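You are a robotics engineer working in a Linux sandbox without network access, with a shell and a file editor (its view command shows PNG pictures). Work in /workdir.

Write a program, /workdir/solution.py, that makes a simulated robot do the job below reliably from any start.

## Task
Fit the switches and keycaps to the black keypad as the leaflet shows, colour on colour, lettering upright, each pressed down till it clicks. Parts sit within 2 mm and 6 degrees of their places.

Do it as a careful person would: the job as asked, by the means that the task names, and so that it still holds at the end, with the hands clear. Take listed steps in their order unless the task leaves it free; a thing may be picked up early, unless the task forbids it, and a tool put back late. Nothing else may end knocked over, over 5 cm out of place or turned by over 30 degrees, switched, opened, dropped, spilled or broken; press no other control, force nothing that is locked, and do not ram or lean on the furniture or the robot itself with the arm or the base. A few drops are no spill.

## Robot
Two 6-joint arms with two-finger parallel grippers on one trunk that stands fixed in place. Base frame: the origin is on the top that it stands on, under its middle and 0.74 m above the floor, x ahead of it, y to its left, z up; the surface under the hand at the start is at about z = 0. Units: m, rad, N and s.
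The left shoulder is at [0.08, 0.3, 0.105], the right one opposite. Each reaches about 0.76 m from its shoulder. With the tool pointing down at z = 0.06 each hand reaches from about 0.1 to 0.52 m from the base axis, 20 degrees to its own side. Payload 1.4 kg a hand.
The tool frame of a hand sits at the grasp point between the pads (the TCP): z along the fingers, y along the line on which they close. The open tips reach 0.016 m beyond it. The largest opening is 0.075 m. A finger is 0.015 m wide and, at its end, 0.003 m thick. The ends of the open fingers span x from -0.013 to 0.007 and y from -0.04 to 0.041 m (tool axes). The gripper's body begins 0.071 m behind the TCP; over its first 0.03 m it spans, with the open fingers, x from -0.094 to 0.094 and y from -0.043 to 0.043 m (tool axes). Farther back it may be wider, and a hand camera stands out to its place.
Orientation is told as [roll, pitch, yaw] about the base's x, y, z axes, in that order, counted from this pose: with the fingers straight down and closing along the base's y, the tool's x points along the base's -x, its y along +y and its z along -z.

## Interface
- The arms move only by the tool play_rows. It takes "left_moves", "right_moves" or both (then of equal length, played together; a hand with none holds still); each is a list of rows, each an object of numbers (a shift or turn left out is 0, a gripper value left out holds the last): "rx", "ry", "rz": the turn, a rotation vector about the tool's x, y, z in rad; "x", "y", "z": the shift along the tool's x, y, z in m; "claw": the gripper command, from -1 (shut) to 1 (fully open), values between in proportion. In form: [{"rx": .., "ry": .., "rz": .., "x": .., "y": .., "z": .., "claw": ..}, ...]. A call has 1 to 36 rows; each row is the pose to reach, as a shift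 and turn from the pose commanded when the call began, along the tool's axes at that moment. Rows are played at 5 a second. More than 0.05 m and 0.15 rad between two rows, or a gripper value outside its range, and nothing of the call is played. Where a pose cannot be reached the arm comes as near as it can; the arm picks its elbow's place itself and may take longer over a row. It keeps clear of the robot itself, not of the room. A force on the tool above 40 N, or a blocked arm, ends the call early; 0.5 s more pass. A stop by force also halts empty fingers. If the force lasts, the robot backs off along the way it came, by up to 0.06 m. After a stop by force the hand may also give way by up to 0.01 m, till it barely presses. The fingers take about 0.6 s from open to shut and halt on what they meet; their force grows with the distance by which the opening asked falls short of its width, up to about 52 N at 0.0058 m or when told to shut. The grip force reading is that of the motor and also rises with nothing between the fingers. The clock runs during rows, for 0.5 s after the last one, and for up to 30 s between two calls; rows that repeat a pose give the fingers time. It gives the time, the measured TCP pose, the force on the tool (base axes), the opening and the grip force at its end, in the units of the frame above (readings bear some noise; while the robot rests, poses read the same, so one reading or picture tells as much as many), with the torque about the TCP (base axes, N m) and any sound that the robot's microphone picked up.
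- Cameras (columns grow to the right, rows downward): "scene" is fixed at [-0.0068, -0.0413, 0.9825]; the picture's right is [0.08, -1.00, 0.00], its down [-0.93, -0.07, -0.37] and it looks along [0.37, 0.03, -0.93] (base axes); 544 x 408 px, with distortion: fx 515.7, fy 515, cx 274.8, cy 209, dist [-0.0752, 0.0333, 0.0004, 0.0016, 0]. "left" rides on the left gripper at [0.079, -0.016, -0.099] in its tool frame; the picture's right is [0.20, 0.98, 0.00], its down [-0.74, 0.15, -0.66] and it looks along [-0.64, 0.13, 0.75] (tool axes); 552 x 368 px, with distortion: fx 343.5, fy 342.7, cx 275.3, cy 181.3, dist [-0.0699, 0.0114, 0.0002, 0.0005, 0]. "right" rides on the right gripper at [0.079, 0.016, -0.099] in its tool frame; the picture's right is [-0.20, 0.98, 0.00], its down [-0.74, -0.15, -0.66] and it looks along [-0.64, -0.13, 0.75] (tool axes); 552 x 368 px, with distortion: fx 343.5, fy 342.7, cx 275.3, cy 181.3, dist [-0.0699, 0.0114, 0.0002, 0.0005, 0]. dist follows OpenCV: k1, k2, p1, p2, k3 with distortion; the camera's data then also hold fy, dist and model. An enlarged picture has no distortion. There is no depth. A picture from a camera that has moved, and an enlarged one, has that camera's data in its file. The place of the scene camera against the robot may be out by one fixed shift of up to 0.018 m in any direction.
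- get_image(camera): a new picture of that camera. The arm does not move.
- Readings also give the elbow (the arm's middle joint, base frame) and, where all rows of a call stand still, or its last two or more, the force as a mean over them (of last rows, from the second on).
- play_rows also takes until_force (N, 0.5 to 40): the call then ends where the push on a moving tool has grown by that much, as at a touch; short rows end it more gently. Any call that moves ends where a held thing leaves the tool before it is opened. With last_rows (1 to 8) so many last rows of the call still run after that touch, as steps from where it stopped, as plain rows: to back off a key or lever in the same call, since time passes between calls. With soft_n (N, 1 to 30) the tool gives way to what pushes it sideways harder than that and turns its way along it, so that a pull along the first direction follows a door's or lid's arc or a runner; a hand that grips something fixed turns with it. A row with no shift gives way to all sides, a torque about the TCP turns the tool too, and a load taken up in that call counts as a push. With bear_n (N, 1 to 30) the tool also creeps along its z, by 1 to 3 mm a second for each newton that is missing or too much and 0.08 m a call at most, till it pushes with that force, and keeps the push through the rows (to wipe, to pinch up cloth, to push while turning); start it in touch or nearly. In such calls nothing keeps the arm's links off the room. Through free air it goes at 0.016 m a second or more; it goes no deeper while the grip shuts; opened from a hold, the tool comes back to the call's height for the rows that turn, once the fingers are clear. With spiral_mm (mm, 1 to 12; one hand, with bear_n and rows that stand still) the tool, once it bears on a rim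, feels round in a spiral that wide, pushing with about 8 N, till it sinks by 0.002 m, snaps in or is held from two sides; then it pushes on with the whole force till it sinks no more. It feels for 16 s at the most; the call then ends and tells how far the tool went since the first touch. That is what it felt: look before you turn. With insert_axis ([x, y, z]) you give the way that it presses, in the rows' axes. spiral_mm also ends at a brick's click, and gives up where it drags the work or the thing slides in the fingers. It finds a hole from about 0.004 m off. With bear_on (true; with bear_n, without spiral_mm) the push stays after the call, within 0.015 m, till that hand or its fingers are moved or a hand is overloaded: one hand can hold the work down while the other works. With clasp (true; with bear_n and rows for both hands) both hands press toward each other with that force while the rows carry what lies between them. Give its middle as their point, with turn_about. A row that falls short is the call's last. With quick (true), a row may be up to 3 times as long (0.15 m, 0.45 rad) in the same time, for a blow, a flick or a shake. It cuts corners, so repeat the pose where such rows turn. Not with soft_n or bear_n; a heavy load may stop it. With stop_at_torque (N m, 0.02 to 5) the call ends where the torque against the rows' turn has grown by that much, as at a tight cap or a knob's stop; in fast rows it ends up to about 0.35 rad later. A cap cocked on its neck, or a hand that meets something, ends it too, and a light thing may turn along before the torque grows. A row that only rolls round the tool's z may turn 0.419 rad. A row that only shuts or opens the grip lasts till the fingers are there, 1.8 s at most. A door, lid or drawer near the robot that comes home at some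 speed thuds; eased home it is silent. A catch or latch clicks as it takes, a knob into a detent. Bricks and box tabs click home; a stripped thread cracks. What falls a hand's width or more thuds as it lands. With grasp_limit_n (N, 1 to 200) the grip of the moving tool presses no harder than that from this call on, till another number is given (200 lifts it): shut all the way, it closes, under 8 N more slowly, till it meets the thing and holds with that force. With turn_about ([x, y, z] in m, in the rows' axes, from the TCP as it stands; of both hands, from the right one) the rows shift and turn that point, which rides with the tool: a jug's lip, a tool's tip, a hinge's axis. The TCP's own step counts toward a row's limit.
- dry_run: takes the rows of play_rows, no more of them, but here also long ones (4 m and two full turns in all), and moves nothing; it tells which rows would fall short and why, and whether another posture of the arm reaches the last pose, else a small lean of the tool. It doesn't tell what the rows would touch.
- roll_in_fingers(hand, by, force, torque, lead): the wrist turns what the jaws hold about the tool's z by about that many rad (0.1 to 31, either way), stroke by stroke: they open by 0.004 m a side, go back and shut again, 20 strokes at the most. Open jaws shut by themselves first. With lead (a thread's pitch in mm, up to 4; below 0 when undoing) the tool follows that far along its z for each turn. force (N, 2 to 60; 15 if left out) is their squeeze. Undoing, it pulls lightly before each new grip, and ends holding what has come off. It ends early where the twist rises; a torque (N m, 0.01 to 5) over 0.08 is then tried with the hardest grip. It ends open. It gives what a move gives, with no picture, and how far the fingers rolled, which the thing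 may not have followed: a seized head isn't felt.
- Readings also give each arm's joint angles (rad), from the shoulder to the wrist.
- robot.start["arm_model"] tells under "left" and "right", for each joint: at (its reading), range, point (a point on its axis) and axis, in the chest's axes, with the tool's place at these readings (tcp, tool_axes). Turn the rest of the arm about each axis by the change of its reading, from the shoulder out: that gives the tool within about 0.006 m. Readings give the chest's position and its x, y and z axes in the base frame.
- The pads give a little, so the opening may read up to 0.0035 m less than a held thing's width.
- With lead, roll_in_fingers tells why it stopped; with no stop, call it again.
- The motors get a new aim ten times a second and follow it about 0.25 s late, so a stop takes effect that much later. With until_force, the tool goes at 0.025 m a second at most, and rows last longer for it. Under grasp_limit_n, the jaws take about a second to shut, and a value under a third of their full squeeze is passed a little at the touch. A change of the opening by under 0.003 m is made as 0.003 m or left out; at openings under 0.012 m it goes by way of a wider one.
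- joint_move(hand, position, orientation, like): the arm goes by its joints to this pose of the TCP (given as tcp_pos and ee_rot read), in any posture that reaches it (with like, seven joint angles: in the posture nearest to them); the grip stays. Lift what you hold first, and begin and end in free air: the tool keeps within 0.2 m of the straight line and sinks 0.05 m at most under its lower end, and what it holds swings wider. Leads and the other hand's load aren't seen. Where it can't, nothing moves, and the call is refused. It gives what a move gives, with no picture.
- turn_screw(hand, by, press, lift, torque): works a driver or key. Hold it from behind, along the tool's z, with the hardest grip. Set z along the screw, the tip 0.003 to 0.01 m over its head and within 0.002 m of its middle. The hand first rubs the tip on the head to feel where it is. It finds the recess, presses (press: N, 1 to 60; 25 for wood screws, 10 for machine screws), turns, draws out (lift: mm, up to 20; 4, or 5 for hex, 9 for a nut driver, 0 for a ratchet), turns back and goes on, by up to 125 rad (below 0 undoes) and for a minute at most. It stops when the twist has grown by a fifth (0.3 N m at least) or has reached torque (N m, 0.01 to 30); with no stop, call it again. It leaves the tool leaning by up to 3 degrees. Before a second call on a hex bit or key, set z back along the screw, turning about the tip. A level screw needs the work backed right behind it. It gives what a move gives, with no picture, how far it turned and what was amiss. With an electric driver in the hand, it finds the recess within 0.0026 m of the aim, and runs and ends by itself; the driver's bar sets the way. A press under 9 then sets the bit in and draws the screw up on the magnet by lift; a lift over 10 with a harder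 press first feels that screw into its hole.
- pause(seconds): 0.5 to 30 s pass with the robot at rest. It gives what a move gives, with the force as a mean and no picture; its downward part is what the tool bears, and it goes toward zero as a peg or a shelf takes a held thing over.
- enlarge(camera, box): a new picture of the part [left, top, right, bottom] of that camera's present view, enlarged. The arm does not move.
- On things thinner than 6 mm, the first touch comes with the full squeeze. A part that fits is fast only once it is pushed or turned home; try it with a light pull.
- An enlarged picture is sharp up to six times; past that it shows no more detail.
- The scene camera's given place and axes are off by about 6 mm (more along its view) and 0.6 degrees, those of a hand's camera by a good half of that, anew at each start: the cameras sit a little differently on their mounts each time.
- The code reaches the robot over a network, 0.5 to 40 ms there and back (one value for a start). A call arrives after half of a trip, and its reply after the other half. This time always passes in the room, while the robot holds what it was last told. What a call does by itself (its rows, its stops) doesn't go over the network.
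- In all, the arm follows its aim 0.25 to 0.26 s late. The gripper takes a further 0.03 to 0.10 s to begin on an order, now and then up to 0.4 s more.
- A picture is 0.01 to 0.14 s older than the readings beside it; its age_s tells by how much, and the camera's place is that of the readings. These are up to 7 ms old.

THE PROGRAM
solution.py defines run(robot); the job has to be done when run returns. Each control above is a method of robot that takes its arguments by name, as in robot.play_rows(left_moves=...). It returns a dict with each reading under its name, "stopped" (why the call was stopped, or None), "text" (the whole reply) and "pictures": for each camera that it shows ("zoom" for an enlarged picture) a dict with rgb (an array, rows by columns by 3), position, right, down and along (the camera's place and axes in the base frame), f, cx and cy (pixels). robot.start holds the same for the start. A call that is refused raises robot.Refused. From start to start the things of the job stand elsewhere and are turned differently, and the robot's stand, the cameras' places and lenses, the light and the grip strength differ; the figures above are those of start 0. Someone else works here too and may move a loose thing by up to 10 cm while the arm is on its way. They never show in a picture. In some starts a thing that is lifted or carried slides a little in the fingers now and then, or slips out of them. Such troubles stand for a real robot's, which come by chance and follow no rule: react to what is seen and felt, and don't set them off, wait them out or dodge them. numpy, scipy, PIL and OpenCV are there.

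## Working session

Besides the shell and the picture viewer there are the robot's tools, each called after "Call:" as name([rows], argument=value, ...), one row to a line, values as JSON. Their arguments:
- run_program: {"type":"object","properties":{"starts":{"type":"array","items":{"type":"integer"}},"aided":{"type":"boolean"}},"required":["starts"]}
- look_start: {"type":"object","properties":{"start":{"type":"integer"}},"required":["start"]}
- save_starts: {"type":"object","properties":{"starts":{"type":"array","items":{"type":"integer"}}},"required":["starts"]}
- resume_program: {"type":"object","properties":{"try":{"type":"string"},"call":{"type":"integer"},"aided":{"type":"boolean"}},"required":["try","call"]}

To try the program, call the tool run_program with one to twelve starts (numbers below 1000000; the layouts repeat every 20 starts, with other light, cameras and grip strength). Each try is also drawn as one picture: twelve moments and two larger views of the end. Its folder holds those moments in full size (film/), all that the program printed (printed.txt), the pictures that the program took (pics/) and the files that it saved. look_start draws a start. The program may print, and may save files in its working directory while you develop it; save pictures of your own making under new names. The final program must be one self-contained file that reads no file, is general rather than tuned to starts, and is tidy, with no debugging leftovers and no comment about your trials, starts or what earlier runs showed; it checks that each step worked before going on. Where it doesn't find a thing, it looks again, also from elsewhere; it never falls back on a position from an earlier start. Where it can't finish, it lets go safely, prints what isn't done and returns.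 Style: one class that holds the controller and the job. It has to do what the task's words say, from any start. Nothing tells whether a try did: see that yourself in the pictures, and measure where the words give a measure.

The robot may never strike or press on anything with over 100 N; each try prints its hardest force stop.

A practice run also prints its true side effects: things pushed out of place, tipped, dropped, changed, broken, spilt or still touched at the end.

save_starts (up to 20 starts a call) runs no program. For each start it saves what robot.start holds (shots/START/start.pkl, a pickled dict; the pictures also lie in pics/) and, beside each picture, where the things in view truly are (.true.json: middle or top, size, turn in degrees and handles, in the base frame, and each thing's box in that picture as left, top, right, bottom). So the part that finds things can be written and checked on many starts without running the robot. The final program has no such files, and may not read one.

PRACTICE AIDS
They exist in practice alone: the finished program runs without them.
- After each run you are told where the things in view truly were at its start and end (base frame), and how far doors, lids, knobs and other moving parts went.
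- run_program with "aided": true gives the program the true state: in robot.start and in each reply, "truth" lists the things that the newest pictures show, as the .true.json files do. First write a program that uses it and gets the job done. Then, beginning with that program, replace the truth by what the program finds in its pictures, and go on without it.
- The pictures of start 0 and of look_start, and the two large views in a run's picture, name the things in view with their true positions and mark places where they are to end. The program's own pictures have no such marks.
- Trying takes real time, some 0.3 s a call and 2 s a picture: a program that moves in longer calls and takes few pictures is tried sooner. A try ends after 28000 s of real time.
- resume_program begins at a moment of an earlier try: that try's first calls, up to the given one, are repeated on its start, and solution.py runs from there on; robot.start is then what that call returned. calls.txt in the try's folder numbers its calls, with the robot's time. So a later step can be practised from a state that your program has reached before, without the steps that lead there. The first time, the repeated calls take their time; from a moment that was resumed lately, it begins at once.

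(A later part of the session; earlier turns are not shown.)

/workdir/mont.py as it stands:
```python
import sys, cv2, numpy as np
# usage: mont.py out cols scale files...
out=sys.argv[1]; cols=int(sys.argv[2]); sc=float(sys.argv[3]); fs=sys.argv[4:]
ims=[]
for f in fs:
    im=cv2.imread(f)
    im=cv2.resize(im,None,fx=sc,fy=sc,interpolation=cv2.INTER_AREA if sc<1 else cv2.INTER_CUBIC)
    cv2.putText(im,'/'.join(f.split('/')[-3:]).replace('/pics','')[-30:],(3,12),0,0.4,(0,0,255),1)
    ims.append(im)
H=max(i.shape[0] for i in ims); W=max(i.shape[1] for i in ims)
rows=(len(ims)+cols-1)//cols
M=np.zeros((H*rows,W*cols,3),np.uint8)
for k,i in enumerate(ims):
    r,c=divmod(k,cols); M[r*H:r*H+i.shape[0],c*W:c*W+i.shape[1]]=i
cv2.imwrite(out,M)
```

View /workdir/v/a.png

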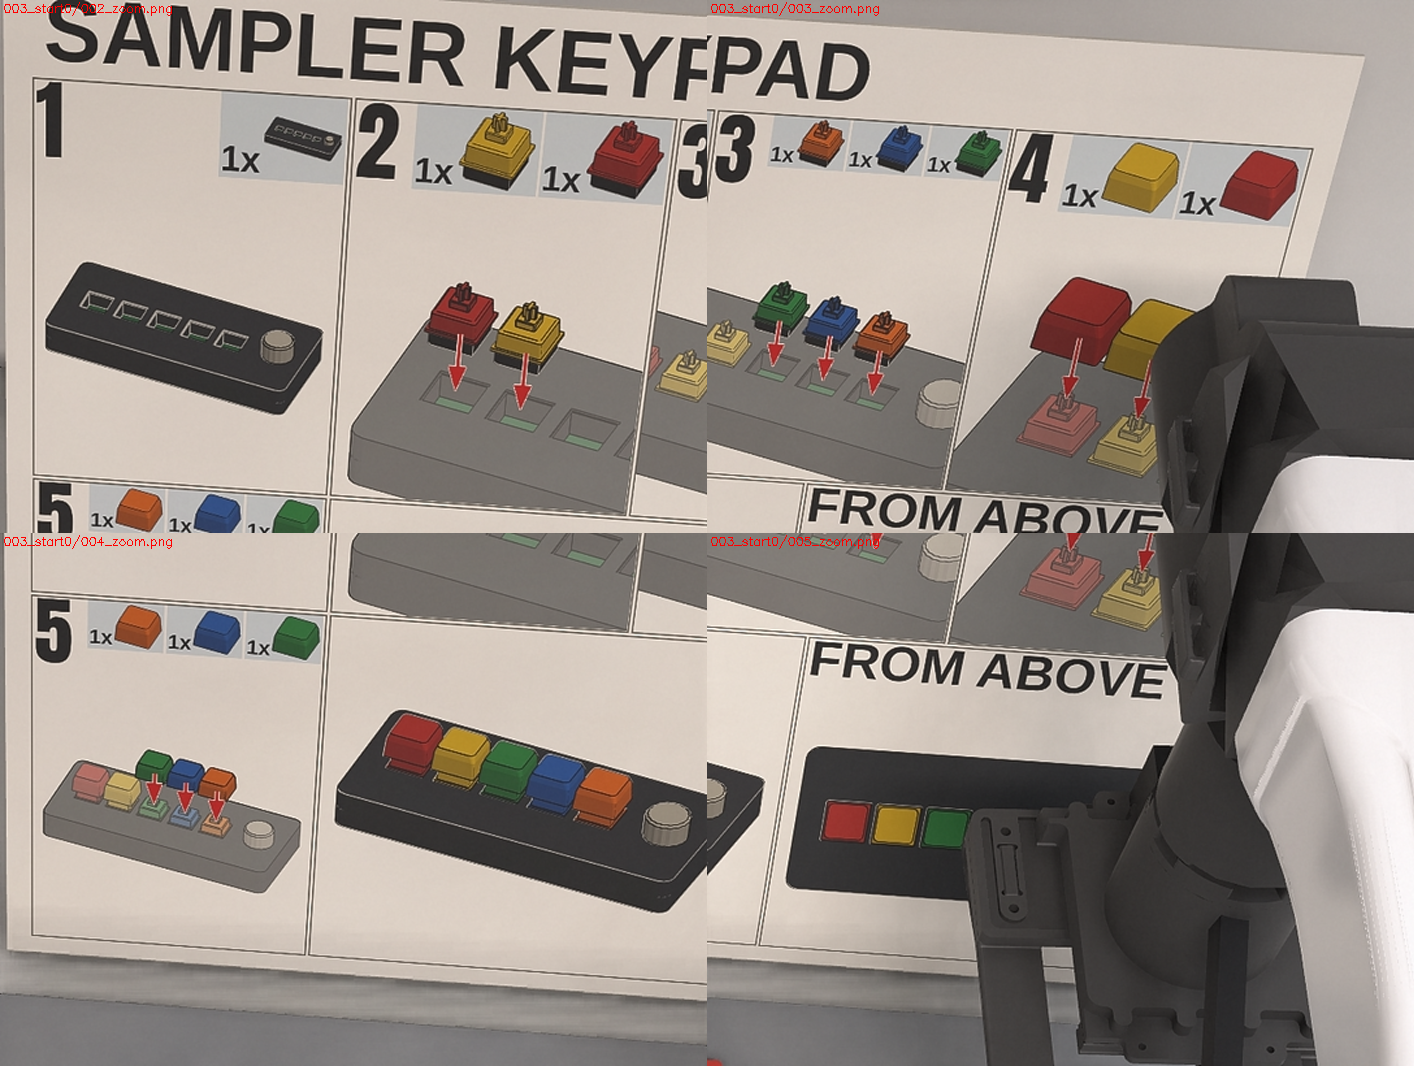

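View /workdir/v/b.png

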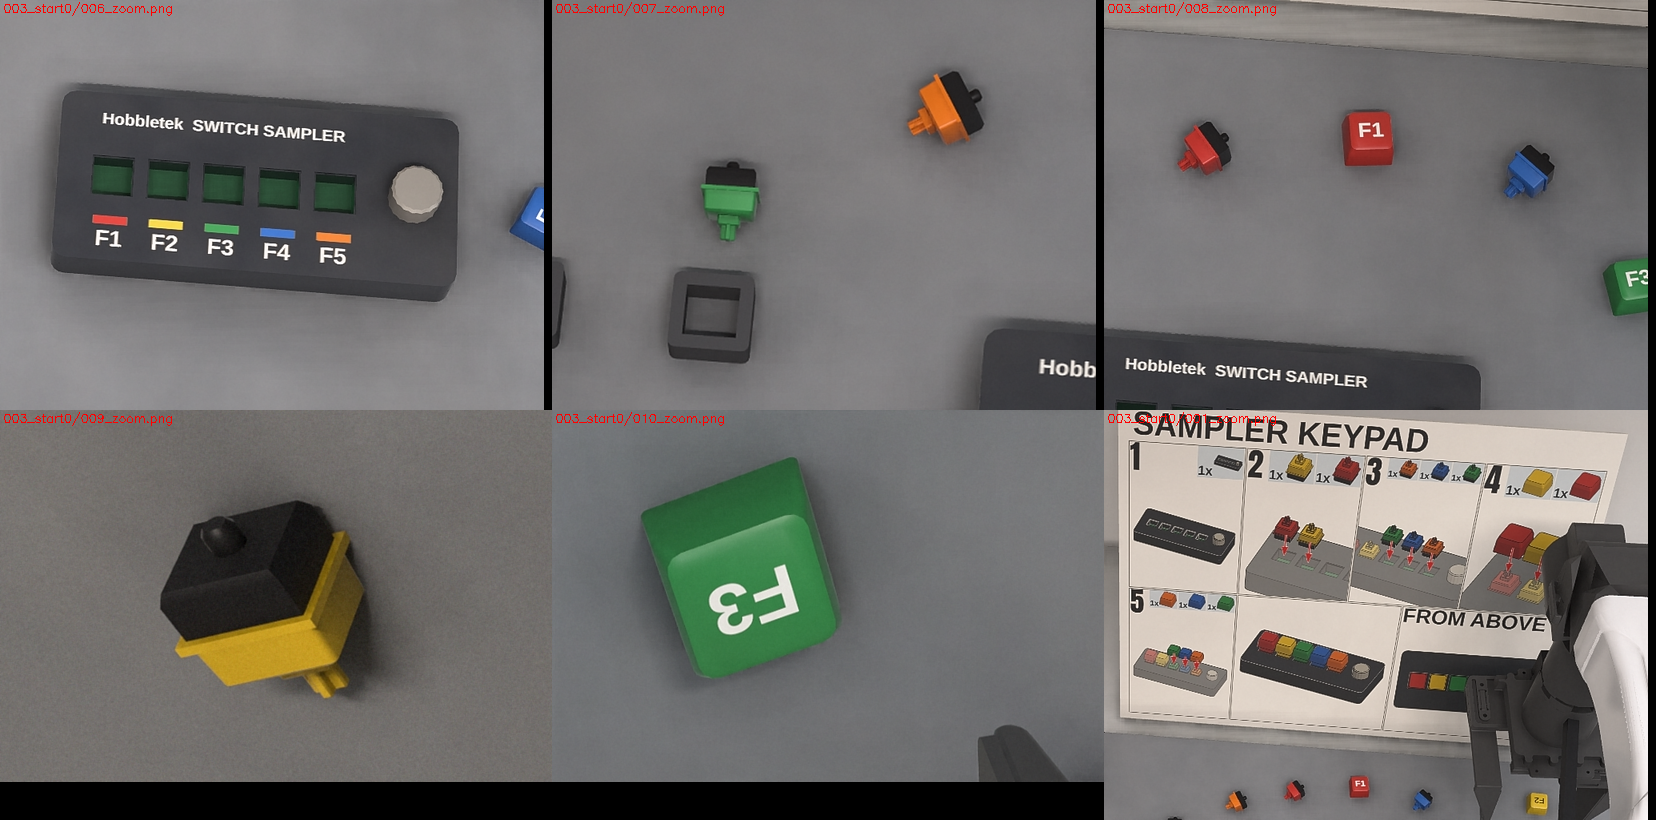

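```bash
cd /workdir; python3 mont.py v/a.png 3 1 shots/{0,1,2,3,4,5,6,7,8}/pics/000_scene.png; python3 mont.py v/b.png 4 0.9 shots/{9,10,11,12,13,14,15,16,17,18,19}/pics/000_scene.png
python3 - <<'EOF'
import json,glob
for s in range(20):
    T={}
    for c in ('scene','left','right'):
        for t in json.load(open(f'shots/{s}/pics/000_{c}.true.json'))['things']: T[t['name']]=t
    k=T['keypad case']
    print(s,'pad',k['centre'],k['yaw'],k['size'],'leaf',T['keypad leaflet']['centre'][:2], 'board',T['grey job board']['size'])
    print('   sw ',' '.join(f"{n[0]}({t['centre'][0]:.2f},{t['centre'][1]:.2f},{t['yaw']:.0f},{t['tilt']})" for n,t in T.items() if 'switch' in n))
    print('   cap',' '.join(f"{n[0]}({t['centre'][0]:.2f},{t['centre'][1]:.2f},{t['yaw']:.0f},{t['tilt']})" for n,t in T.items() if 'keycap' in n), [n for n in T if 'key' not in n and 'board' not in n])
EOF
```

```text
0 pad [0.345, -0.13, 0.022] -90.0 [0.144, 0.064, 0.031] leaf [0.63, -0.13] board [0.84, 0.32, 0.015]
   sw  r(0.46,-0.10,127,102) y(0.43,0.20,24,102) g(0.41,0.01,-179,102) b(0.46,-0.22,138,102) o(0.45,-0.04,119,102)
   cap r(0.47,-0.16,-84,0) y(0.47,-0.33,88,0) g(0.42,-0.26,-77,0) b(0.35,-0.24,-26,0) o(0.42,-0.45,95,0) []
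1 pad [0.295, -0.08, 0.022] -90.0 [0.144, 0.064, 0.031] leaf [0.58, -0.08] board [0.84, 0.32, 0.015]
   sw  r(0.35,0.05,-60,102) y(0.40,0.23,156,102) g(0.30,0.13,-105,102) b(0.43,0.14,-22,102) o(0.37,-0.21,69,102)
   cap r(0.41,-0.20,70,0) y(0.32,-0.28,-40,0) g(0.40,-0.07,-67,0) b(0.34,0.02,-93,0) []
2 pad [0.295, -0.08, 0.022] -90.0 [0.144, 0.064, 0.031] leaf [0.58, -0.08] board [0.84, 0.32, 0.015]
   sw  r(0.39,-0.04,80,102) y(0.30,0.18,71,102) g(0.30,0.06,-53,102) b(0.35,0.10,124,102) o(0.32,-0.18,-36,102)
   cap r(0.37,-0.29,104,0) y(0.32,-0.21,73,0) g(0.32,0.02,125,0) b(0.38,-0.08,162,0) o(0.36,-0.36,-72,0) []
3 pad [0.295, -0.13, 0.022] -90.0 [0.144, 0.064, 0.031] leaf [0.58, -0.13] board [0.84, 0.32, 0.015]
   sw  r(0.35,-0.17,-43,102) y(0.30,0.17,-30,102) g(0.39,-0.23,-152,102) b(0.30,-0.24,92,102) o(0.31,-0.02,-39,102)
   cap r(0.39,-0.33,41,0) y(0.36,-0.07,12,0) g(0.40,-0.09,-144,0) b(0.41,-0.29,-67,0) o(0.42,-0.36,-11,0) []
4 pad [0.295, -0.18, 0.022] -90.0 [0.144, 0.064, 0.031] leaf [0.58, -0.17] board [0.84, 0.32, 0.015]
   sw  r(0.39,-0.00,130,102) y(0.33,0.16,-126,102) g(0.39,-0.13,-101,102) b(0.37,0.04,15,102) o(0.36,-0.09,-3,102)
   cap r(0.36,-0.34,92,0) y(0.43,-0.14,48,0) g(0.31,-0.39,-42,0) b(0.38,-0.40,142,0) o(0.37,-0.51,90,0) []
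5 pad [0.345, -0.13, 0.022] -90.0 [0.144, 0.064, 0.031] leaf [0.63, -0.127] board [0.84, 0.32, 0.015]
   sw  r(0.36,-0.03,-166,102) y(0.36,0.11,-2,91) g(0.35,0.03,168,102) b(0.44,0.06,108,102) o(0.32,-0.02,-172,102)
   cap r(0.43,-0.10,-49,0) y(0.44,-0.31,-73,0) g(0.41,-0.14,113,0) b(0.37,-0.32,131,0) o(0.33,-0.47,36,0) []
6 pad [0.295, -0.03, 0.022] -90.0 [0.144, 0.064, 0.031] leaf [0.58, -0.03] board [0.84, 0.32, 0.015]
   sw  r(0.28,0.17,-15,102) y(0.40,0.24,89,102) g(0.38,-0.14,-91,102) b(0.40,0.12,110,102) o(0.41,0.00,46,102)
   cap r(0.32,-0.13,-131,0) y(0.33,-0.24,107,0) g(0.42,-0.11,-145,0) b(0.28,-0.17,16,0) o(0.39,-0.31,149,0) []
7 pad [0.345, -0.08, 0.022] -90.0 [0.144, 0.064, 0.031] leaf [0.63, -0.08] board [0.84, 0.32, 0.015]
   sw  r(0.41,0.05,21,102) y(0.34,0.22,146,102) g(0.32,-0.23,150,102) b(0.47,0.13,13,102) o(0.41,-0.04,17,102)
   cap r(0.41,-0.30,-36,0) y(0.48,-0.21,77,0) g(0.45,-0.02,-151,0) b(0.47,-0.26,-99,0) o(0.33,-0.39,-46,0) []
8 pad [0.345, -0.13, 0.022] -90.0 [0.144, 0.064, 0.031] leaf [0.629, -0.116] board [0.84, 0.32, 0.015]
   sw  r(0.44,-0.11,-169,102) y(0.42,0.15,-34,102) g(0.46,-0.18,36,102) b(0.44,0.04,-143,102) o(0.44,0.01,-63,102)
   cap r(0.47,-0.35,172,0) y(0.40,-0.24,-10,0) g(0.42,-0.31,80,0) b(0.47,-0.22,161,0) o(0.34,-0.41,143,0) []
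9 pad [0.345, -0.08, 0.022] -90.0 [0.144, 0.064, 0.031] leaf [0.63, -0.08] board [0.84, 0.32, 0.015]
   sw  r(0.46,-0.13,-118,102) y(0.45,0.16,-140,102) g(0.32,0.04,-1,102) b(0.40,-0.18,11,102) o(0.48,-0.10,-69,102)
   cap r(0.42,-0.22,144,0) y(0.48,-0.27,-72,0) g(0.34,-0.27,-29,0) b(0.41,-0.27,143,0) o(0.40,-0.35,-95,0) []
10 pad [0.295, -0.23, 0.022] -90.0 [0.144, 0.064, 0.031] leaf [0.58, -0.23] board [0.84, 0.32, 0.015]
   sw  r(0.39,-0.07,107,102) g(0.38,-0.11,50,102) b(0.28,-0.33,169,102) o(0.38,-0.30,-24,102)
   cap r(0.37,-0.35,49,0) y(0.33,-0.45,24,0) g(0.29,-0.13,-63,0) b(0.39,-0.18,78,0) o(0.29,-0.54,-175,0) []
11 pad [0.345, -0.03, 0.022] -90.0 [0.144, 0.064, 0.031] leaf [0.63, -0.03] board [0.84, 0.32, 0.015]
   sw  r(0.46,0.13,-94,102) y(0.39,0.31,-132,102) g(0.42,-0.01,-173,102) b(0.33,-0.21,-32,102) o(0.43,0.03,-45,102)
   cap r(0.44,-0.09,-60,0) y(0.41,-0.23,179,0) g(0.47,0.07,-114,0) b(0.48,0.00,45,0) o(0.35,-0.34,129,0) []
12 pad [0.345, -0.23, 0.022] -90.0 [0.144, 0.064, 0.031] leaf [0.63, -0.23] board [0.84, 0.32, 0.015]
   sw  r(0.46,-0.06,-59,102) y(0.39,0.07,-98,102) g(0.45,-0.31,125,102) b(0.33,-0.38,126,102) o(0.32,-0.09,166,102)
   cap r(0.40,-0.40,94,0) y(0.36,-0.44,-81,0) g(0.47,-0.26,49,0) b(0.41,-0.45,32,0) o(0.41,-0.51,149,0) []
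13 pad [0.345, -0.13, 0.022] -90.0 [0.144, 0.064, 0.031] leaf [0.63, -0.13] board [0.84, 0.32, 0.015]
   sw  r(0.45,0.08,-102,102) y(0.45,0.14,-156,102) g(0.41,-0.03,25,102) b(0.48,0.02,-56,102) o(0.35,0.02,16,102)
   cap r(0.43,-0.11,-89,0) y(0.34,-0.24,159,0) g(0.46,-0.21,-98,0) b(0.47,-0.16,-111,0) o(0.41,-0.37,-38,0) []
14 pad [0.295, -0.08, 0.022] -90.0 [0.144, 0.064, 0.031] leaf [0.58, -0.08] board [0.84, 0.32, 0.015]
   sw  r(0.31,-0.18,79,102) y(0.33,0.23,-152,102) g(0.35,0.01,-161,102) b(0.38,-0.15,-150,102) o(0.39,0.05,9,102)
   cap r(0.42,-0.27,152,0) y(0.29,-0.24,-23,0) g(0.39,0.00,162,0) b(0.32,-0.28,101,0) o(0.35,-0.37,-147,0) []
15 pad [0.295, -0.18, 0.022] -90.0 [0.144, 0.064, 0.031] leaf [0.58, -0.18] board [0.84, 0.32, 0.015]
   sw  r(0.43,-0.01,168,102) y(0.35,0.15,45,102) g(0.35,-0.07,170,102) b(0.35,-0.11,10,102) o(0.43,-0.15,33,102)
   cap r(0.34,-0.28,-172,0) y(0.41,-0.19,-169,0) g(0.37,-0.21,56,0) b(0.40,-0.25,171,0) o(0.28,-0.52,-61,0) []
16 pad [0.295, -0.08, 0.022] -90.0 [0.144, 0.064, 0.031] leaf [0.58, -0.08] board [0.84, 0.32, 0.015]
   sw  r(0.32,0.04,164,102) y(0.31,0.22,148,102) g(0.43,-0.15,2,102) b(0.43,-0.18,99,102) o(0.42,0.14,53,102)
   cap r(0.31,-0.24,-47,0) y(0.42,-0.06,-15,0) g(0.38,-0.15,113,0) b(0.39,-0.21,-174,0) o(0.38,-0.32,38,0) []
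17 pad [0.345, -0.08, 0.022] -90.0 [0.144, 0.064, 0.031] leaf [0.63, -0.08] board [0.84, 0.32, 0.015]
   sw  r(0.41,-0.16,12,102) y(0.42,0.17,67,102) g(0.32,0.06,138,102) b(0.46,0.05,-108,102) o(0.48,0.11,-54,102)
   cap r(0.32,-0.21,40,0) y(0.44,-0.09,61,0) g(0.47,-0.05,-96,0) b(0.43,-0.28,78,0) o(0.41,-0.38,95,0) []
18 pad [0.295, -0.03, 0.022] -90.0 [0.144, 0.064, 0.031] leaf [0.58, -0.03] board [0.84, 0.32, 0.015]
   sw  r(0.37,0.03,-122,102) y(0.36,0.32,23,102) b(0.36,-0.08,68,102) o(0.30,0.16,165,102)
   cap r(0.33,-0.13,31,0) y(0.40,-0.10,-15,0) g(0.41,-0.05,159,0) b(0.43,0.07,65,0) o(0.41,-0.26,105,0) []
19 pad [0.345, -0.08, 0.022] -90.0 [0.144, 0.064, 0.031] leaf [0.63, -0.08] board [0.84, 0.32, 0.015]
   sw  r(0.47,0.11,54,102) y(0.40,0.24,-63,102) g(0.45,0.05,153,102) b(0.44,-0.18,-171,102) o(0.42,-0.05,-103,102)
   cap r(0.40,-0.11,98,0) y(0.48,-0.24,-16,0) g(0.34,-0.27,-107,0) b(0.34,-0.20,-73,0) o(0.40,-0.37,94,0) []
```

View /workdir/v/a.png

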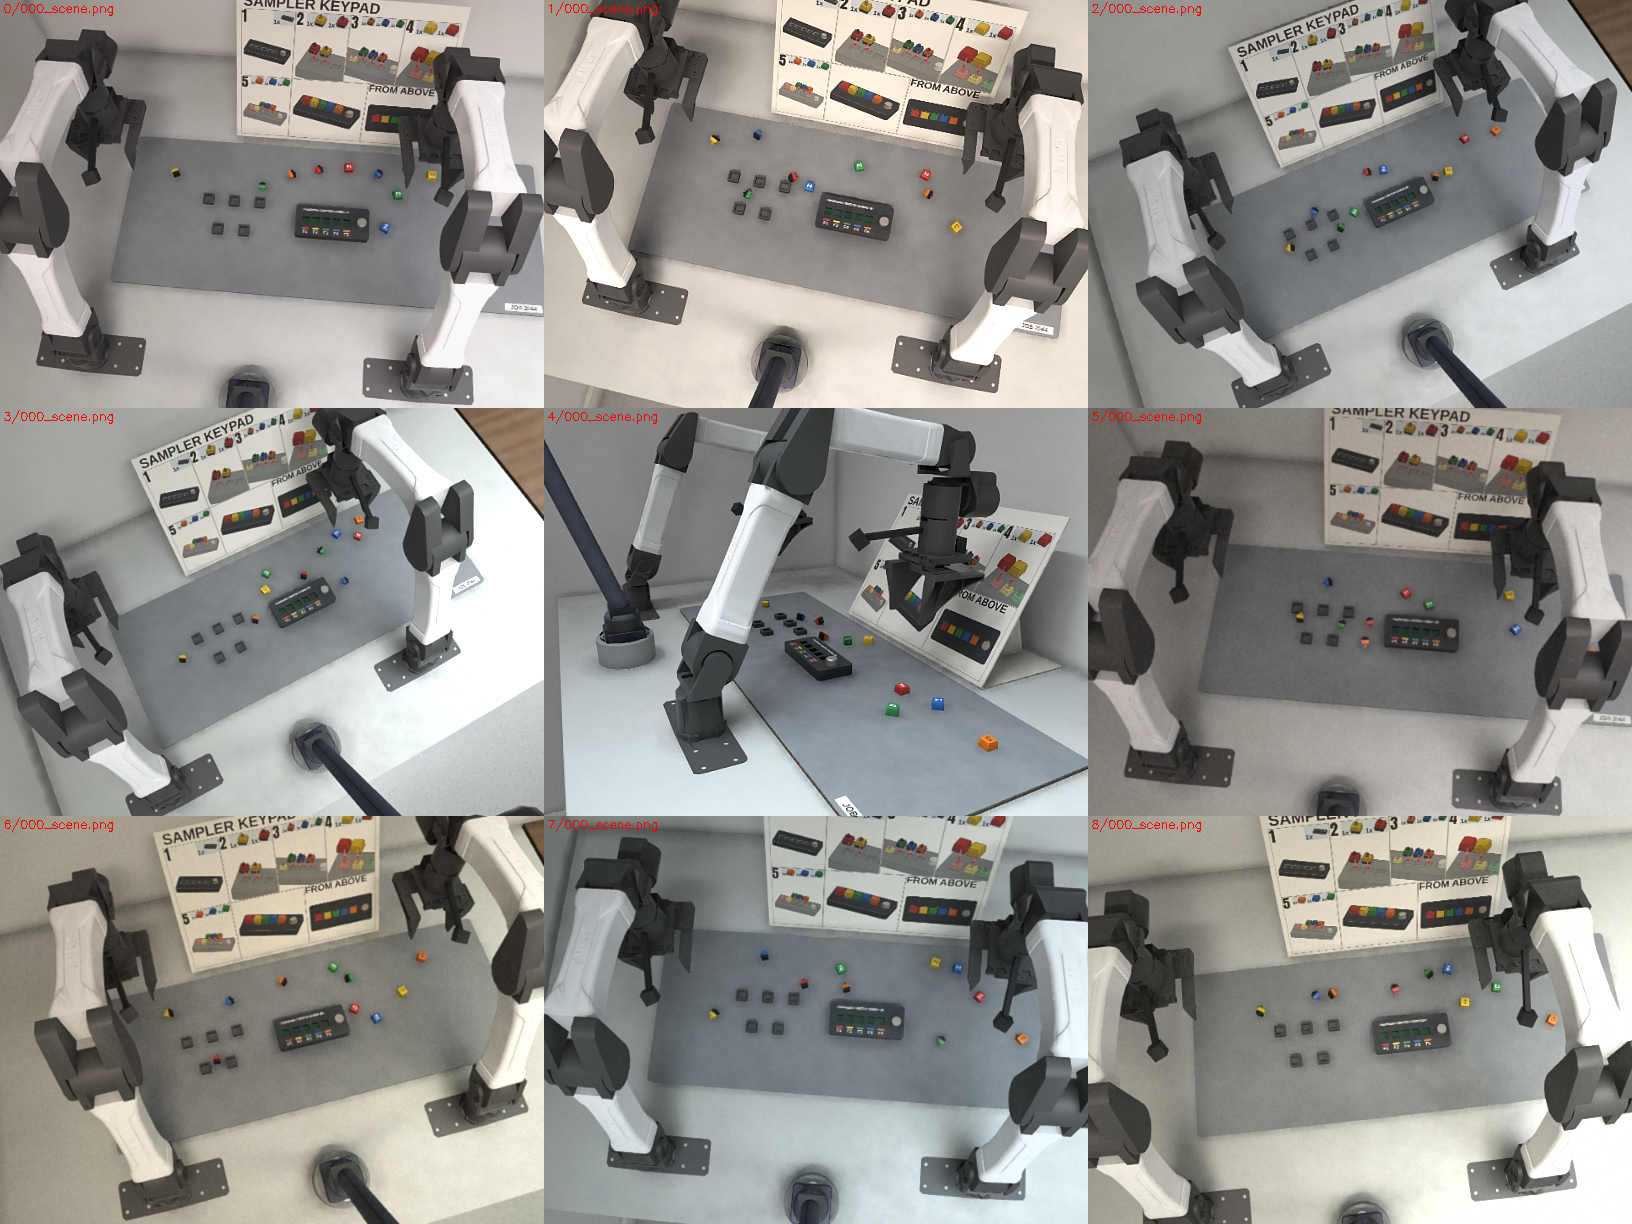

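View /workdir/v/b.png

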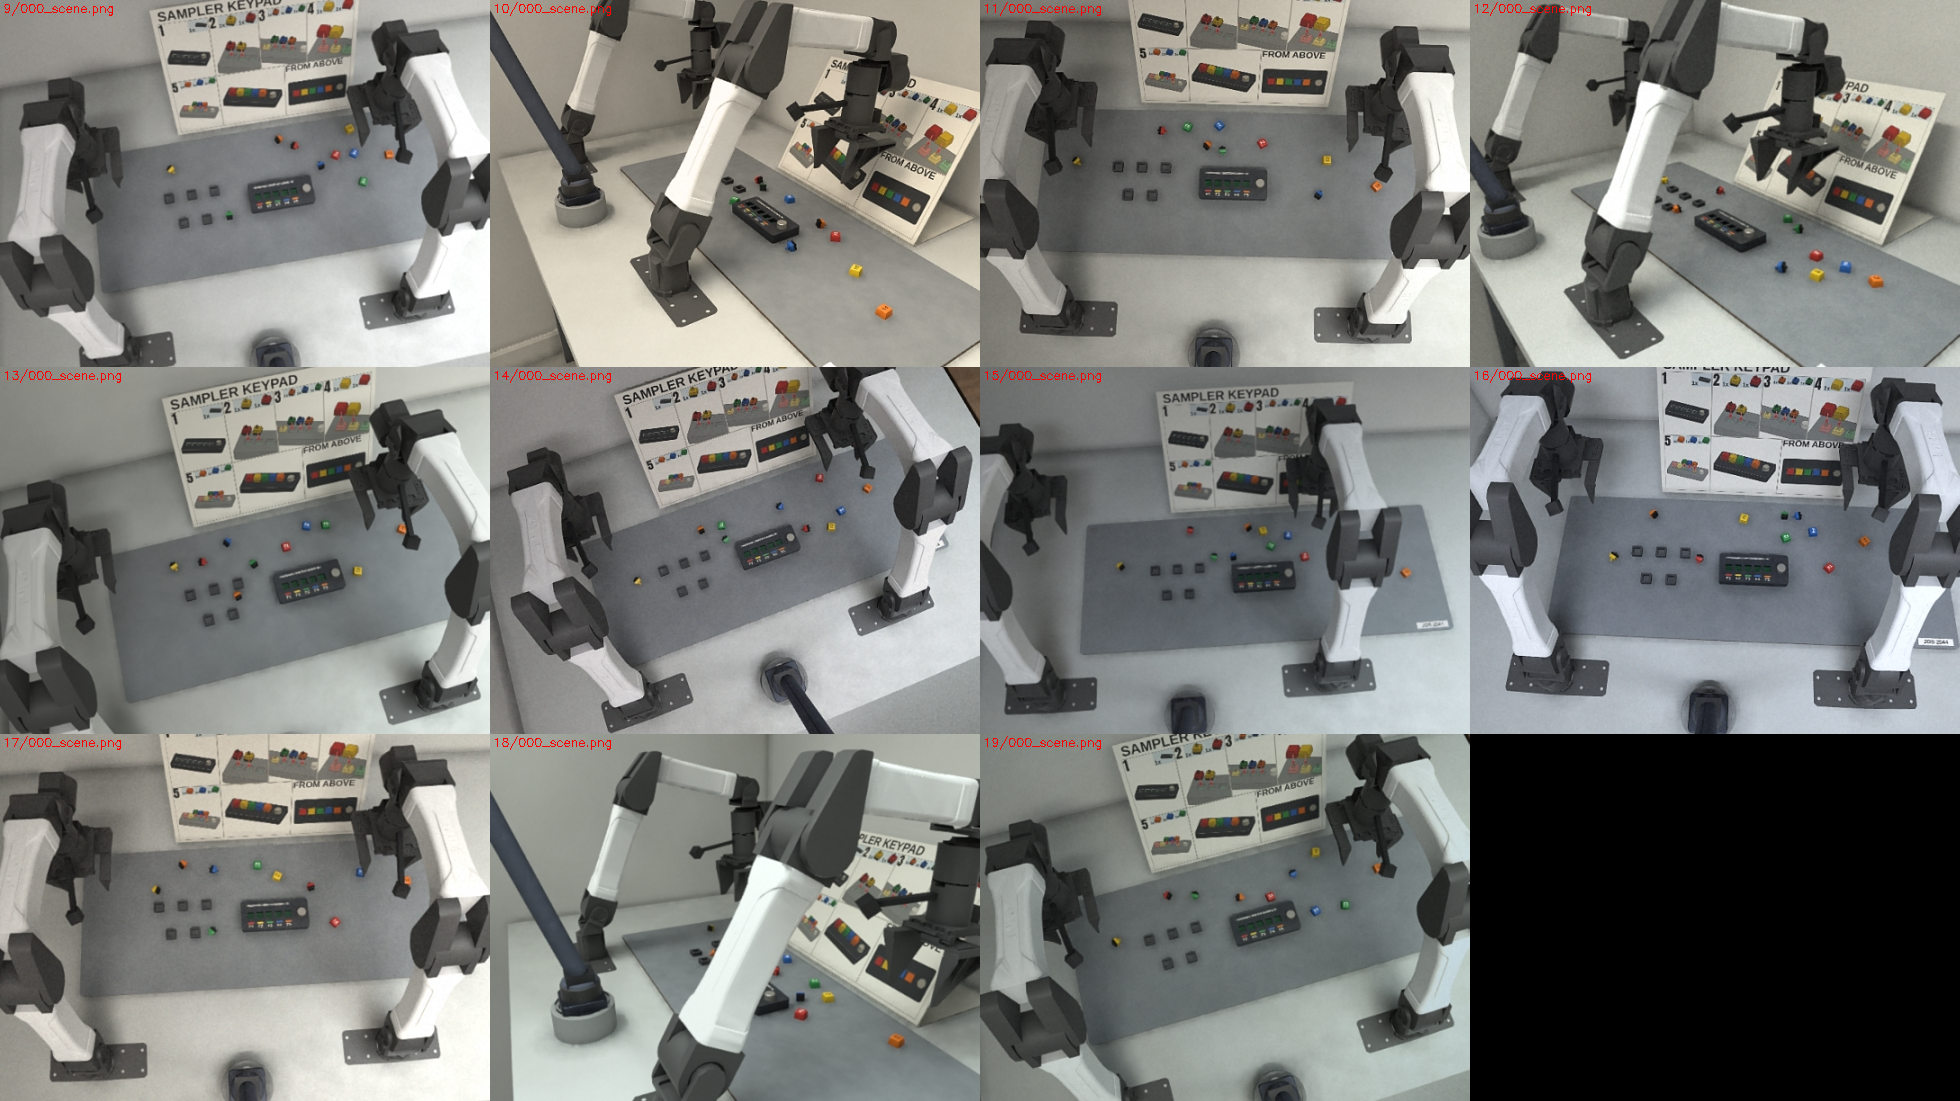

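```bash
cd /workdir; cat > solution.py <<'EOF'
import numpy as np, time
def show(tag,r):
    print('==',tag); print(r['text']); print({k:v for k,v in r.items() if k not in('text','pictures','arm_model') and not k.startswith('left') and not k.startswith('right')}, list(r.get('pictures',{})))
def run(robot):
    show('dry',robot.dry_run(right_moves=[{"z":0.0}]))
    show('dry',robot.dry_run(right_moves=[{"x":-0.5}]))
    show('play',robot.play_rows(right_moves=[{"z":-0.03},{"z":-0.03,"claw":-1},{"z":-0.03},{"z":-0.03}]))
    show('pause',robot.pause(seconds=0.5))
    show('jm',robot.joint_move(hand="right",position=[0.35,-0.13,0.12],orientation=[0,0,0]))
    show('img',robot.get_image(camera="right"))
    show('jm',robot.joint_move(hand="right",position=[0.35,-0.13,0.10],orientation=[0,0,1.57]))
    show('img',robot.get_image(camera="right"))
    show('img',robot.get_image(camera="scene"))
    show('jm',robot.joint_move(hand="left",position=[0.35,0.15,0.15],orientation=[0,0,1.57]))
    show('img',robot.get_image(camera="left"))
    show('img',robot.get_image(camera="right"))
    show('img',robot.enlarge(camera="scene",box=[230,30,430,230]))
EOF
```

```text
(no output)
```

Call:
run_program(starts=[0], aided=true)

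```text
start 0: the program ran to its end; ended at 7 s after 13 calls; force stops 0; side effects: none; picture: runs/004_start0/film.png
truly, at the start (base frame, m): red key switch middle [0.461, -0.097, 0.013], turned 127.0 degrees; red keycap middle [0.473, -0.16, 0.012], turned -84.0 degrees; yellow key switch middle [0.432, 0.195, 0.013], turned 24.0 degrees; yellow keycap middle [0.469, -0.331, 0.012], turned 88.0 degrees; green key switch middle [0.413, 0.014, 0.013], turned -179.0 degrees; green keycap middle [0.42, -0.261, 0.012], turned -77.0 degrees; blue key switch middle [0.461, -0.22, 0.013], turned 138.0 degrees; blue keycap middle [0.347, -0.236, 0.012], turned -26.0 degrees; orange key switch middle [0.445, -0.043, 0.013], turned 119.0 degrees; orange keycap middle [0.417, -0.448, 0.012], turned 95.0 degrees; keypad case middle [0.345, -0.13, 0.022], turned -90.0 degrees; grey job board middle [0.355, -0.13, 0.008], turned -90.0 degrees; keypad leaflet middle [0.63, -0.13, 0.133], turned -90.0 degrees
truly, at the end (base frame, m): red key switch middle [0.461, -0.097, 0.013], turned 127.0 degrees; red keycap middle [0.473, -0.16, 0.012], turned -84.0 degrees; yellow key switch middle [0.432, 0.195, 0.013], turned 24.0 degrees; yellow keycap middle [0.469, -0.331, 0.012], turned 88.0 degrees; green key switch middle [0.413, 0.014, 0.013], turned -179.0 degrees; orange key switch middle [0.445, -0.043, 0.013], turned 119.0 degrees; orange keycap middle [0.417, -0.448, 0.012], turned 95.0 degrees; keypad case middle [0.345, -0.13, 0.022], turned -90.0 degrees; grey job board middle [0.355, -0.13, 0.008], turned -90.0 degrees; keypad leaflet middle [0.63, -0.13, 0.133], turned -90.0 degrees
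: 'green key switch', 'centre': [0.413, 0.014, 0.013], 'size': [0.016, 0.016, 0.022], 'yaw': -179.0, 'tilt': 102, 'foot_top_z': [0.003, 0.023]}, {'name': 'orange key switch', 'centre': [0.445, -0.043, 0.013], 'size': [0.016, 0.016, 0.022], 'yaw': 119.0, 'tilt': 102, 'foot_top_z': [0.003, 0.023]}, {'name': 'orange keycap', 'centre': [0.417, -0.448, 0.012], 'size': [0.018, 0.018, 0.012], 'yaw': 95.0, 'tilt': 0, 'foot_top_z': [0.006, 0.018]}, {'name': 'keypad case', 'centre': [0.345, -0.13, 0.022], 'size': [0.144, 0.064, 0.031], 'yaw': -90.0, 'tilt': 0, 'foot_top_z': [0.006, 0.037]}, {'name': 'grey job board', 'centre': [0.355, -0.13, 0.008], 'size': [0.84, 0.32, 0.015], 'yaw': -90.0, 'tilt': 0, 'foot_top_z': [0.0, 0.015]}, {'name': 'keypad leaflet', 'centre': [0.63, -0.13, 0.133], 'size': [0.42, 0.193, 0.265], 'yaw': -90.0, 'tilt': 0, 'foot_top_z': [0.0, 0.265]}]} ['right']
== img
2.02 times; it has an f, cx and cy of its own
{'stopped': None, '2.02 times; it has an f, cx and cy of its own': '', 'truth': [{'name': 'red key switch', 'centre': [0.461, -0.097, 0.013], 'size': [0.016, 0.016, 0.022], 'yaw': 127.0, 'tilt': 102, 'foot_top_z': [0.003, 0.023]}, {'name': 'red keycap', 'centre': [0.473, -0.16, 0.012], 'size': [0.018, 0.018, 0.012], 'yaw': -84.0, 'tilt': 0, 'foot_top_z': [0.006, 0.018]}, {'name': 'yellow key switch', 'centre': [0.432, 0.195, 0.013], 'size': [0.016, 0.016, 0.022], 'yaw': 24.0, 'tilt': 102, 'foot_top_z': [0.003, 0.023]}, {'name': 'yellow keycap', 'centre': [0.469, -0.331, 0.012], 'size': [0.018, 0.018, 0.012], 'yaw': 88.0, 'tilt': 0, 'foot_top_z': [0.006, 0.018]}, {'name': 'green key switch', 'centre': [0.413, 0.014, 0.013], 'size': [0.016, 0.016, 0.022], 'yaw': -179.0, 'tilt': 102, 'foot_top_z': [0.003, 0.023]}, {'name': 'orange key switch', 'centre':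 [0.445, -0.043, 0.013], 'size': [0.016, 0.016, 0.022], 'yaw': 119.0, 'tilt': 102, 'foot_top_z': [0.003, 0.023]}, {'name': 'orange keycap', 'centre': [0.417, -0.448, 0.012], 'size': [0.018, 0.018, 0.012], 'yaw': 95.0, 'tilt': 0, 'foot_top_z': [0.006, 0.018]}, {'name': 'keypad case', 'centre': [0.345, -0.13, 0.022], 'size': [0.144, 0.064, 0.031], 'yaw': -90.0, 'tilt': 0, 'foot_top_z': [0.006, 0.037]}, {'name': 'grey job board', 'centre': [0.355, -0.13, 0.008], 'size': [0.84, 0.32, 0.015], 'yaw': -90.0, 'tilt': 0, 'foot_top_z': [0.0, 0.015]}, {'name': 'keypad leaflet', 'centre': [0.63, -0.13, 0.133], 'size': [0.42, 0.193, 0.265], 'yaw': -90.0, 'tilt': 0, 'foot_top_z': [0.0, 0.265]}]} ['zoom']
```

```bash
cd /workdir; cut -c1-220 runs/004_start0/printed.txt | grep -v -E '^(left|chest)' | head -90; ls runs/004_start0/pics; P=runs/004_start0/pics; python3 mont.py v/a.png 3 1 $(ls $P/*.png | tail -n +4)
```

```text
== dry
every row is in reach
{'stopped': None, 'every row is in reach': '', 'truth': [{'name': 'red key switch', 'centre': [0.461, -0.097, 0.013], 'size': [0.016, 0.016, 0.022], 'yaw': 127.0, 'tilt': 102, 'foot_top_z': [0.003, 0.023]}, {'name': 'red
== dry
right hand would fall short: row 1 (row 1: joint 4 at its end (1 is at the shoulder); short by 0.456 m and 0.0 rad; no clear posture reaches the last pose from here)
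{'stopped': None, 'truth': [{'name': 'red key switch', 'centre': [0.461, -0.097, 0.013], 'size': [0.016, 0.016, 0.022], 'yaw': 127.0, 'tilt': 102, 'foot_top_z': [0.003, 0.023]}, {'name': 'red keycap', 'centre': [0.473, -
== play
time_s: 1.8
right_tcp_pos: [0.3999, -0.2935, 0.1496]
right_ee_rot: [0.014, -0.012, -0.005]
right_ft_force: [-2.9, 0.4, -2.2]
right_mean force: [-2.73, 0.12, -2.1]
right_torque: [0.02, -0.08, 0.01]
right_opening: 0.0
right_gripper_force: 39.6
right_joint angles: [0.01, 0.442, 0.0, 1.183, 1.503, 1.559, 0.016]
right_elbow: [0.1929, -0.299, 0.344]
right joints allow a turn about the tool's z of: [0.0, 0.0]
{'stopped': None, 'time_s': 1.8, 'chest position': [0.0001, 0.0001, 0.105], 'chest axes': [[1.0, 0.0, 0.0], [0.0, 1.0, 0.0], [0.0, 0.0, 1.0]], 'truth': [{'name': 'red key switch', 'centre': [0.461, -0.097, 0.013], 'size'
== pause
time_s: 2.8
right_tcp_pos: [0.3999, -0.2935, 0.1496]
right_ee_rot: [0.014, -0.012, -0.005]
right_ft_force: [-3.5, 0.8, -2.3]
right_mean force: [-2.65, 0.05, -1.76]
right_torque: [-0.02, -0.07, 0.01]
right_opening: 0.0
right_gripper_force: 38.6
right_joint angles: [0.01, 0.442, 0.0, 1.183, 1.503, 1.559, 0.016]
right_elbow: [0.1929, -0.299, 0.344]
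{'stopped': None, 'time_s': 2.8, 'chest position': [0.0001, 0.0001, 0.105], 'chest axes': [[1.0, 0.0, 0.0], [0.0, 1.0, 0.0], [0.0, 0.0, 1.0]], 'truth': [{'name': 'red key switch', 'centre': [0.461, -0.097, 0.013], 'size'
== jm
time_s: 3.8
right_tcp_pos: [0.3477, -0.1307, 0.1144]
right_ee_rot: [-0.007, 0.038, 0.06]
right_ft_force: [2.9, 1.1, 1.1]
right_torque: [-0.05, 0.0, 0.01]
right_opening: 0.0
right_gripper_force: 39.0
right_joint angles: [0.473, 0.433, 0.0, 1.346, 1.401, 1.562, 0.414]
right_elbow: [0.176, -0.2399, 0.3449]
{'stopped': None, 'time_s': 3.8, 'chest position': [0.0001, 0.0001, 0.105], 'chest axes': [[1.0, 0.0, 0.0], [0.0, 1.0, 0.0], [0.0, 0.0, 1.0]], 'truth': [{'name': 'red key switch', 'centre': [0.461, -0.097, 0.013], 'size'
== img
taken
{'stopped': None, 'taken': '', 'truth': [{'name': 'red key switch', 'centre': [0.461, -0.097, 0.013], 'size': [0.016, 0.016, 0.022], 'yaw': 127.0, 'tilt': 102, 'foot_top_z': [0.003, 0.023]}, {'name': 'red keycap', 'centr
== jm
time_s: 5.0
right_tcp_pos: [0.3447, -0.1309, 0.0963]
right_ee_rot: [0.026, 0.012, 1.458]
right_ft_force: [2.9, 1.5, 1.4]
right_torque: [-0.01, 0.01, 0.0]
right_opening: 0.0
right_gripper_force: 38.9
right_joint angles: [0.63, 0.365, 0.0, 1.51, 1.295, 1.562, -0.827]
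right_elbow: [0.152, -0.2328, 0.352]
{'stopped': None, 'time_s': 5.0, 'chest position': [0.0001, 0.0001, 0.105], 'chest axes': [[1.0, 0.0, 0.0], [0.0, 1.0, 0.0], [0.0, 0.0, 1.0]], 'truth': [{'name': 'red key switch', 'centre': [0.461, -0.097, 0.013], 'size'
== img
taken
{'stopped': None, 'taken': '', 'truth': [{'name': 'red key switch', 'centre': [0.461, -0.097, 0.013], 'size': [0.016, 0.016, 0.022], 'yaw': 127.0, 'tilt': 102, 'foot_top_z': [0.003, 0.023]}, {'name': 'red keycap', 'centr
== img
taken
{'stopped': None, 'taken': '', 'truth': [{'name': 'red key switch', 'centre': [0.461, -0.097, 0.013], 'size': [0.016, 0.016, 0.022], 'yaw': 127.0, 'tilt': 102, 'foot_top_z': [0.003, 0.023]}, {'name': 'red keycap', 'centr
== jm
time_s: 6.5
right_tcp_pos: [0.35, -0.1301, 0.0954]
right_ee_rot: [0.019, 0.003, 1.551]
right_ft_force: [2.7, 1.9, 0.8]
right_torque: [0.01, 0.01, -0.04]
right_opening: 0.0
right_gripper_force: 39.2
right_joint angles: [0.63, 0.363, 0.0, 1.513, 1.283, 1.562, -0.922]
right_elbow: [0.152, -0.2328, 0.352]
{'stopped': None, 'time_s': 6.5, 'chest position': [0.0001, 0.0001, 0.105], 'chest axes': [[1.0, 0.0, 0.0], [0.0, 1.0, 0.0], [0.0, 0.0, 1.0]], 'truth': [{'name': 'red key switch', 'centre': [0.461, -0.097, 0.013], 'size'
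== img
taken
{'stopped': None, 'taken': '', 'truth': [{'name': 'red key switch', 'centre': [0.461, -0.097, 0.013], 'size': [0.016, 0.016, 0.022], 'yaw': 127.0, 'tilt': 102, 'foot_top_z': [0.003, 0.023]}, {'name': 'red keycap', 'centr
== img
taken
{'stopped': None, 'taken': '', 'truth': [{'name': 'red key switch', 'centre': [0.461, -0.097, 0.013], 'size': [0.016, 0.016, 0.022], 'yaw': 127.0, 'tilt': 102, 'foot_top_z': [0.003, 0.023]}, {'name': 'red keycap', 'centr
== img
2.02 times; it has an f, cx and cy of its own
{'stopped': None, '2.02 times; it has an f, cx and cy of its own': '', 'truth': [{'name': 'red key switch', 'centre': [0.461, -0.097, 0.013], 'size': [0.016, 0.016, 0.022], 'yaw': 127.0, 'tilt': 102, 'foot_top_z': [0.003
000_left.json
000_left.png
000_right.json
000_right.png
000_scene.json
000_scene.png
006_right.json
006_right.png
009_right.json
009_right.png
010_scene.json
010_scene.png
012_left.json
012_left.png
013_right.json
013_right.png
014_zoom.json
014_zoom.png
```

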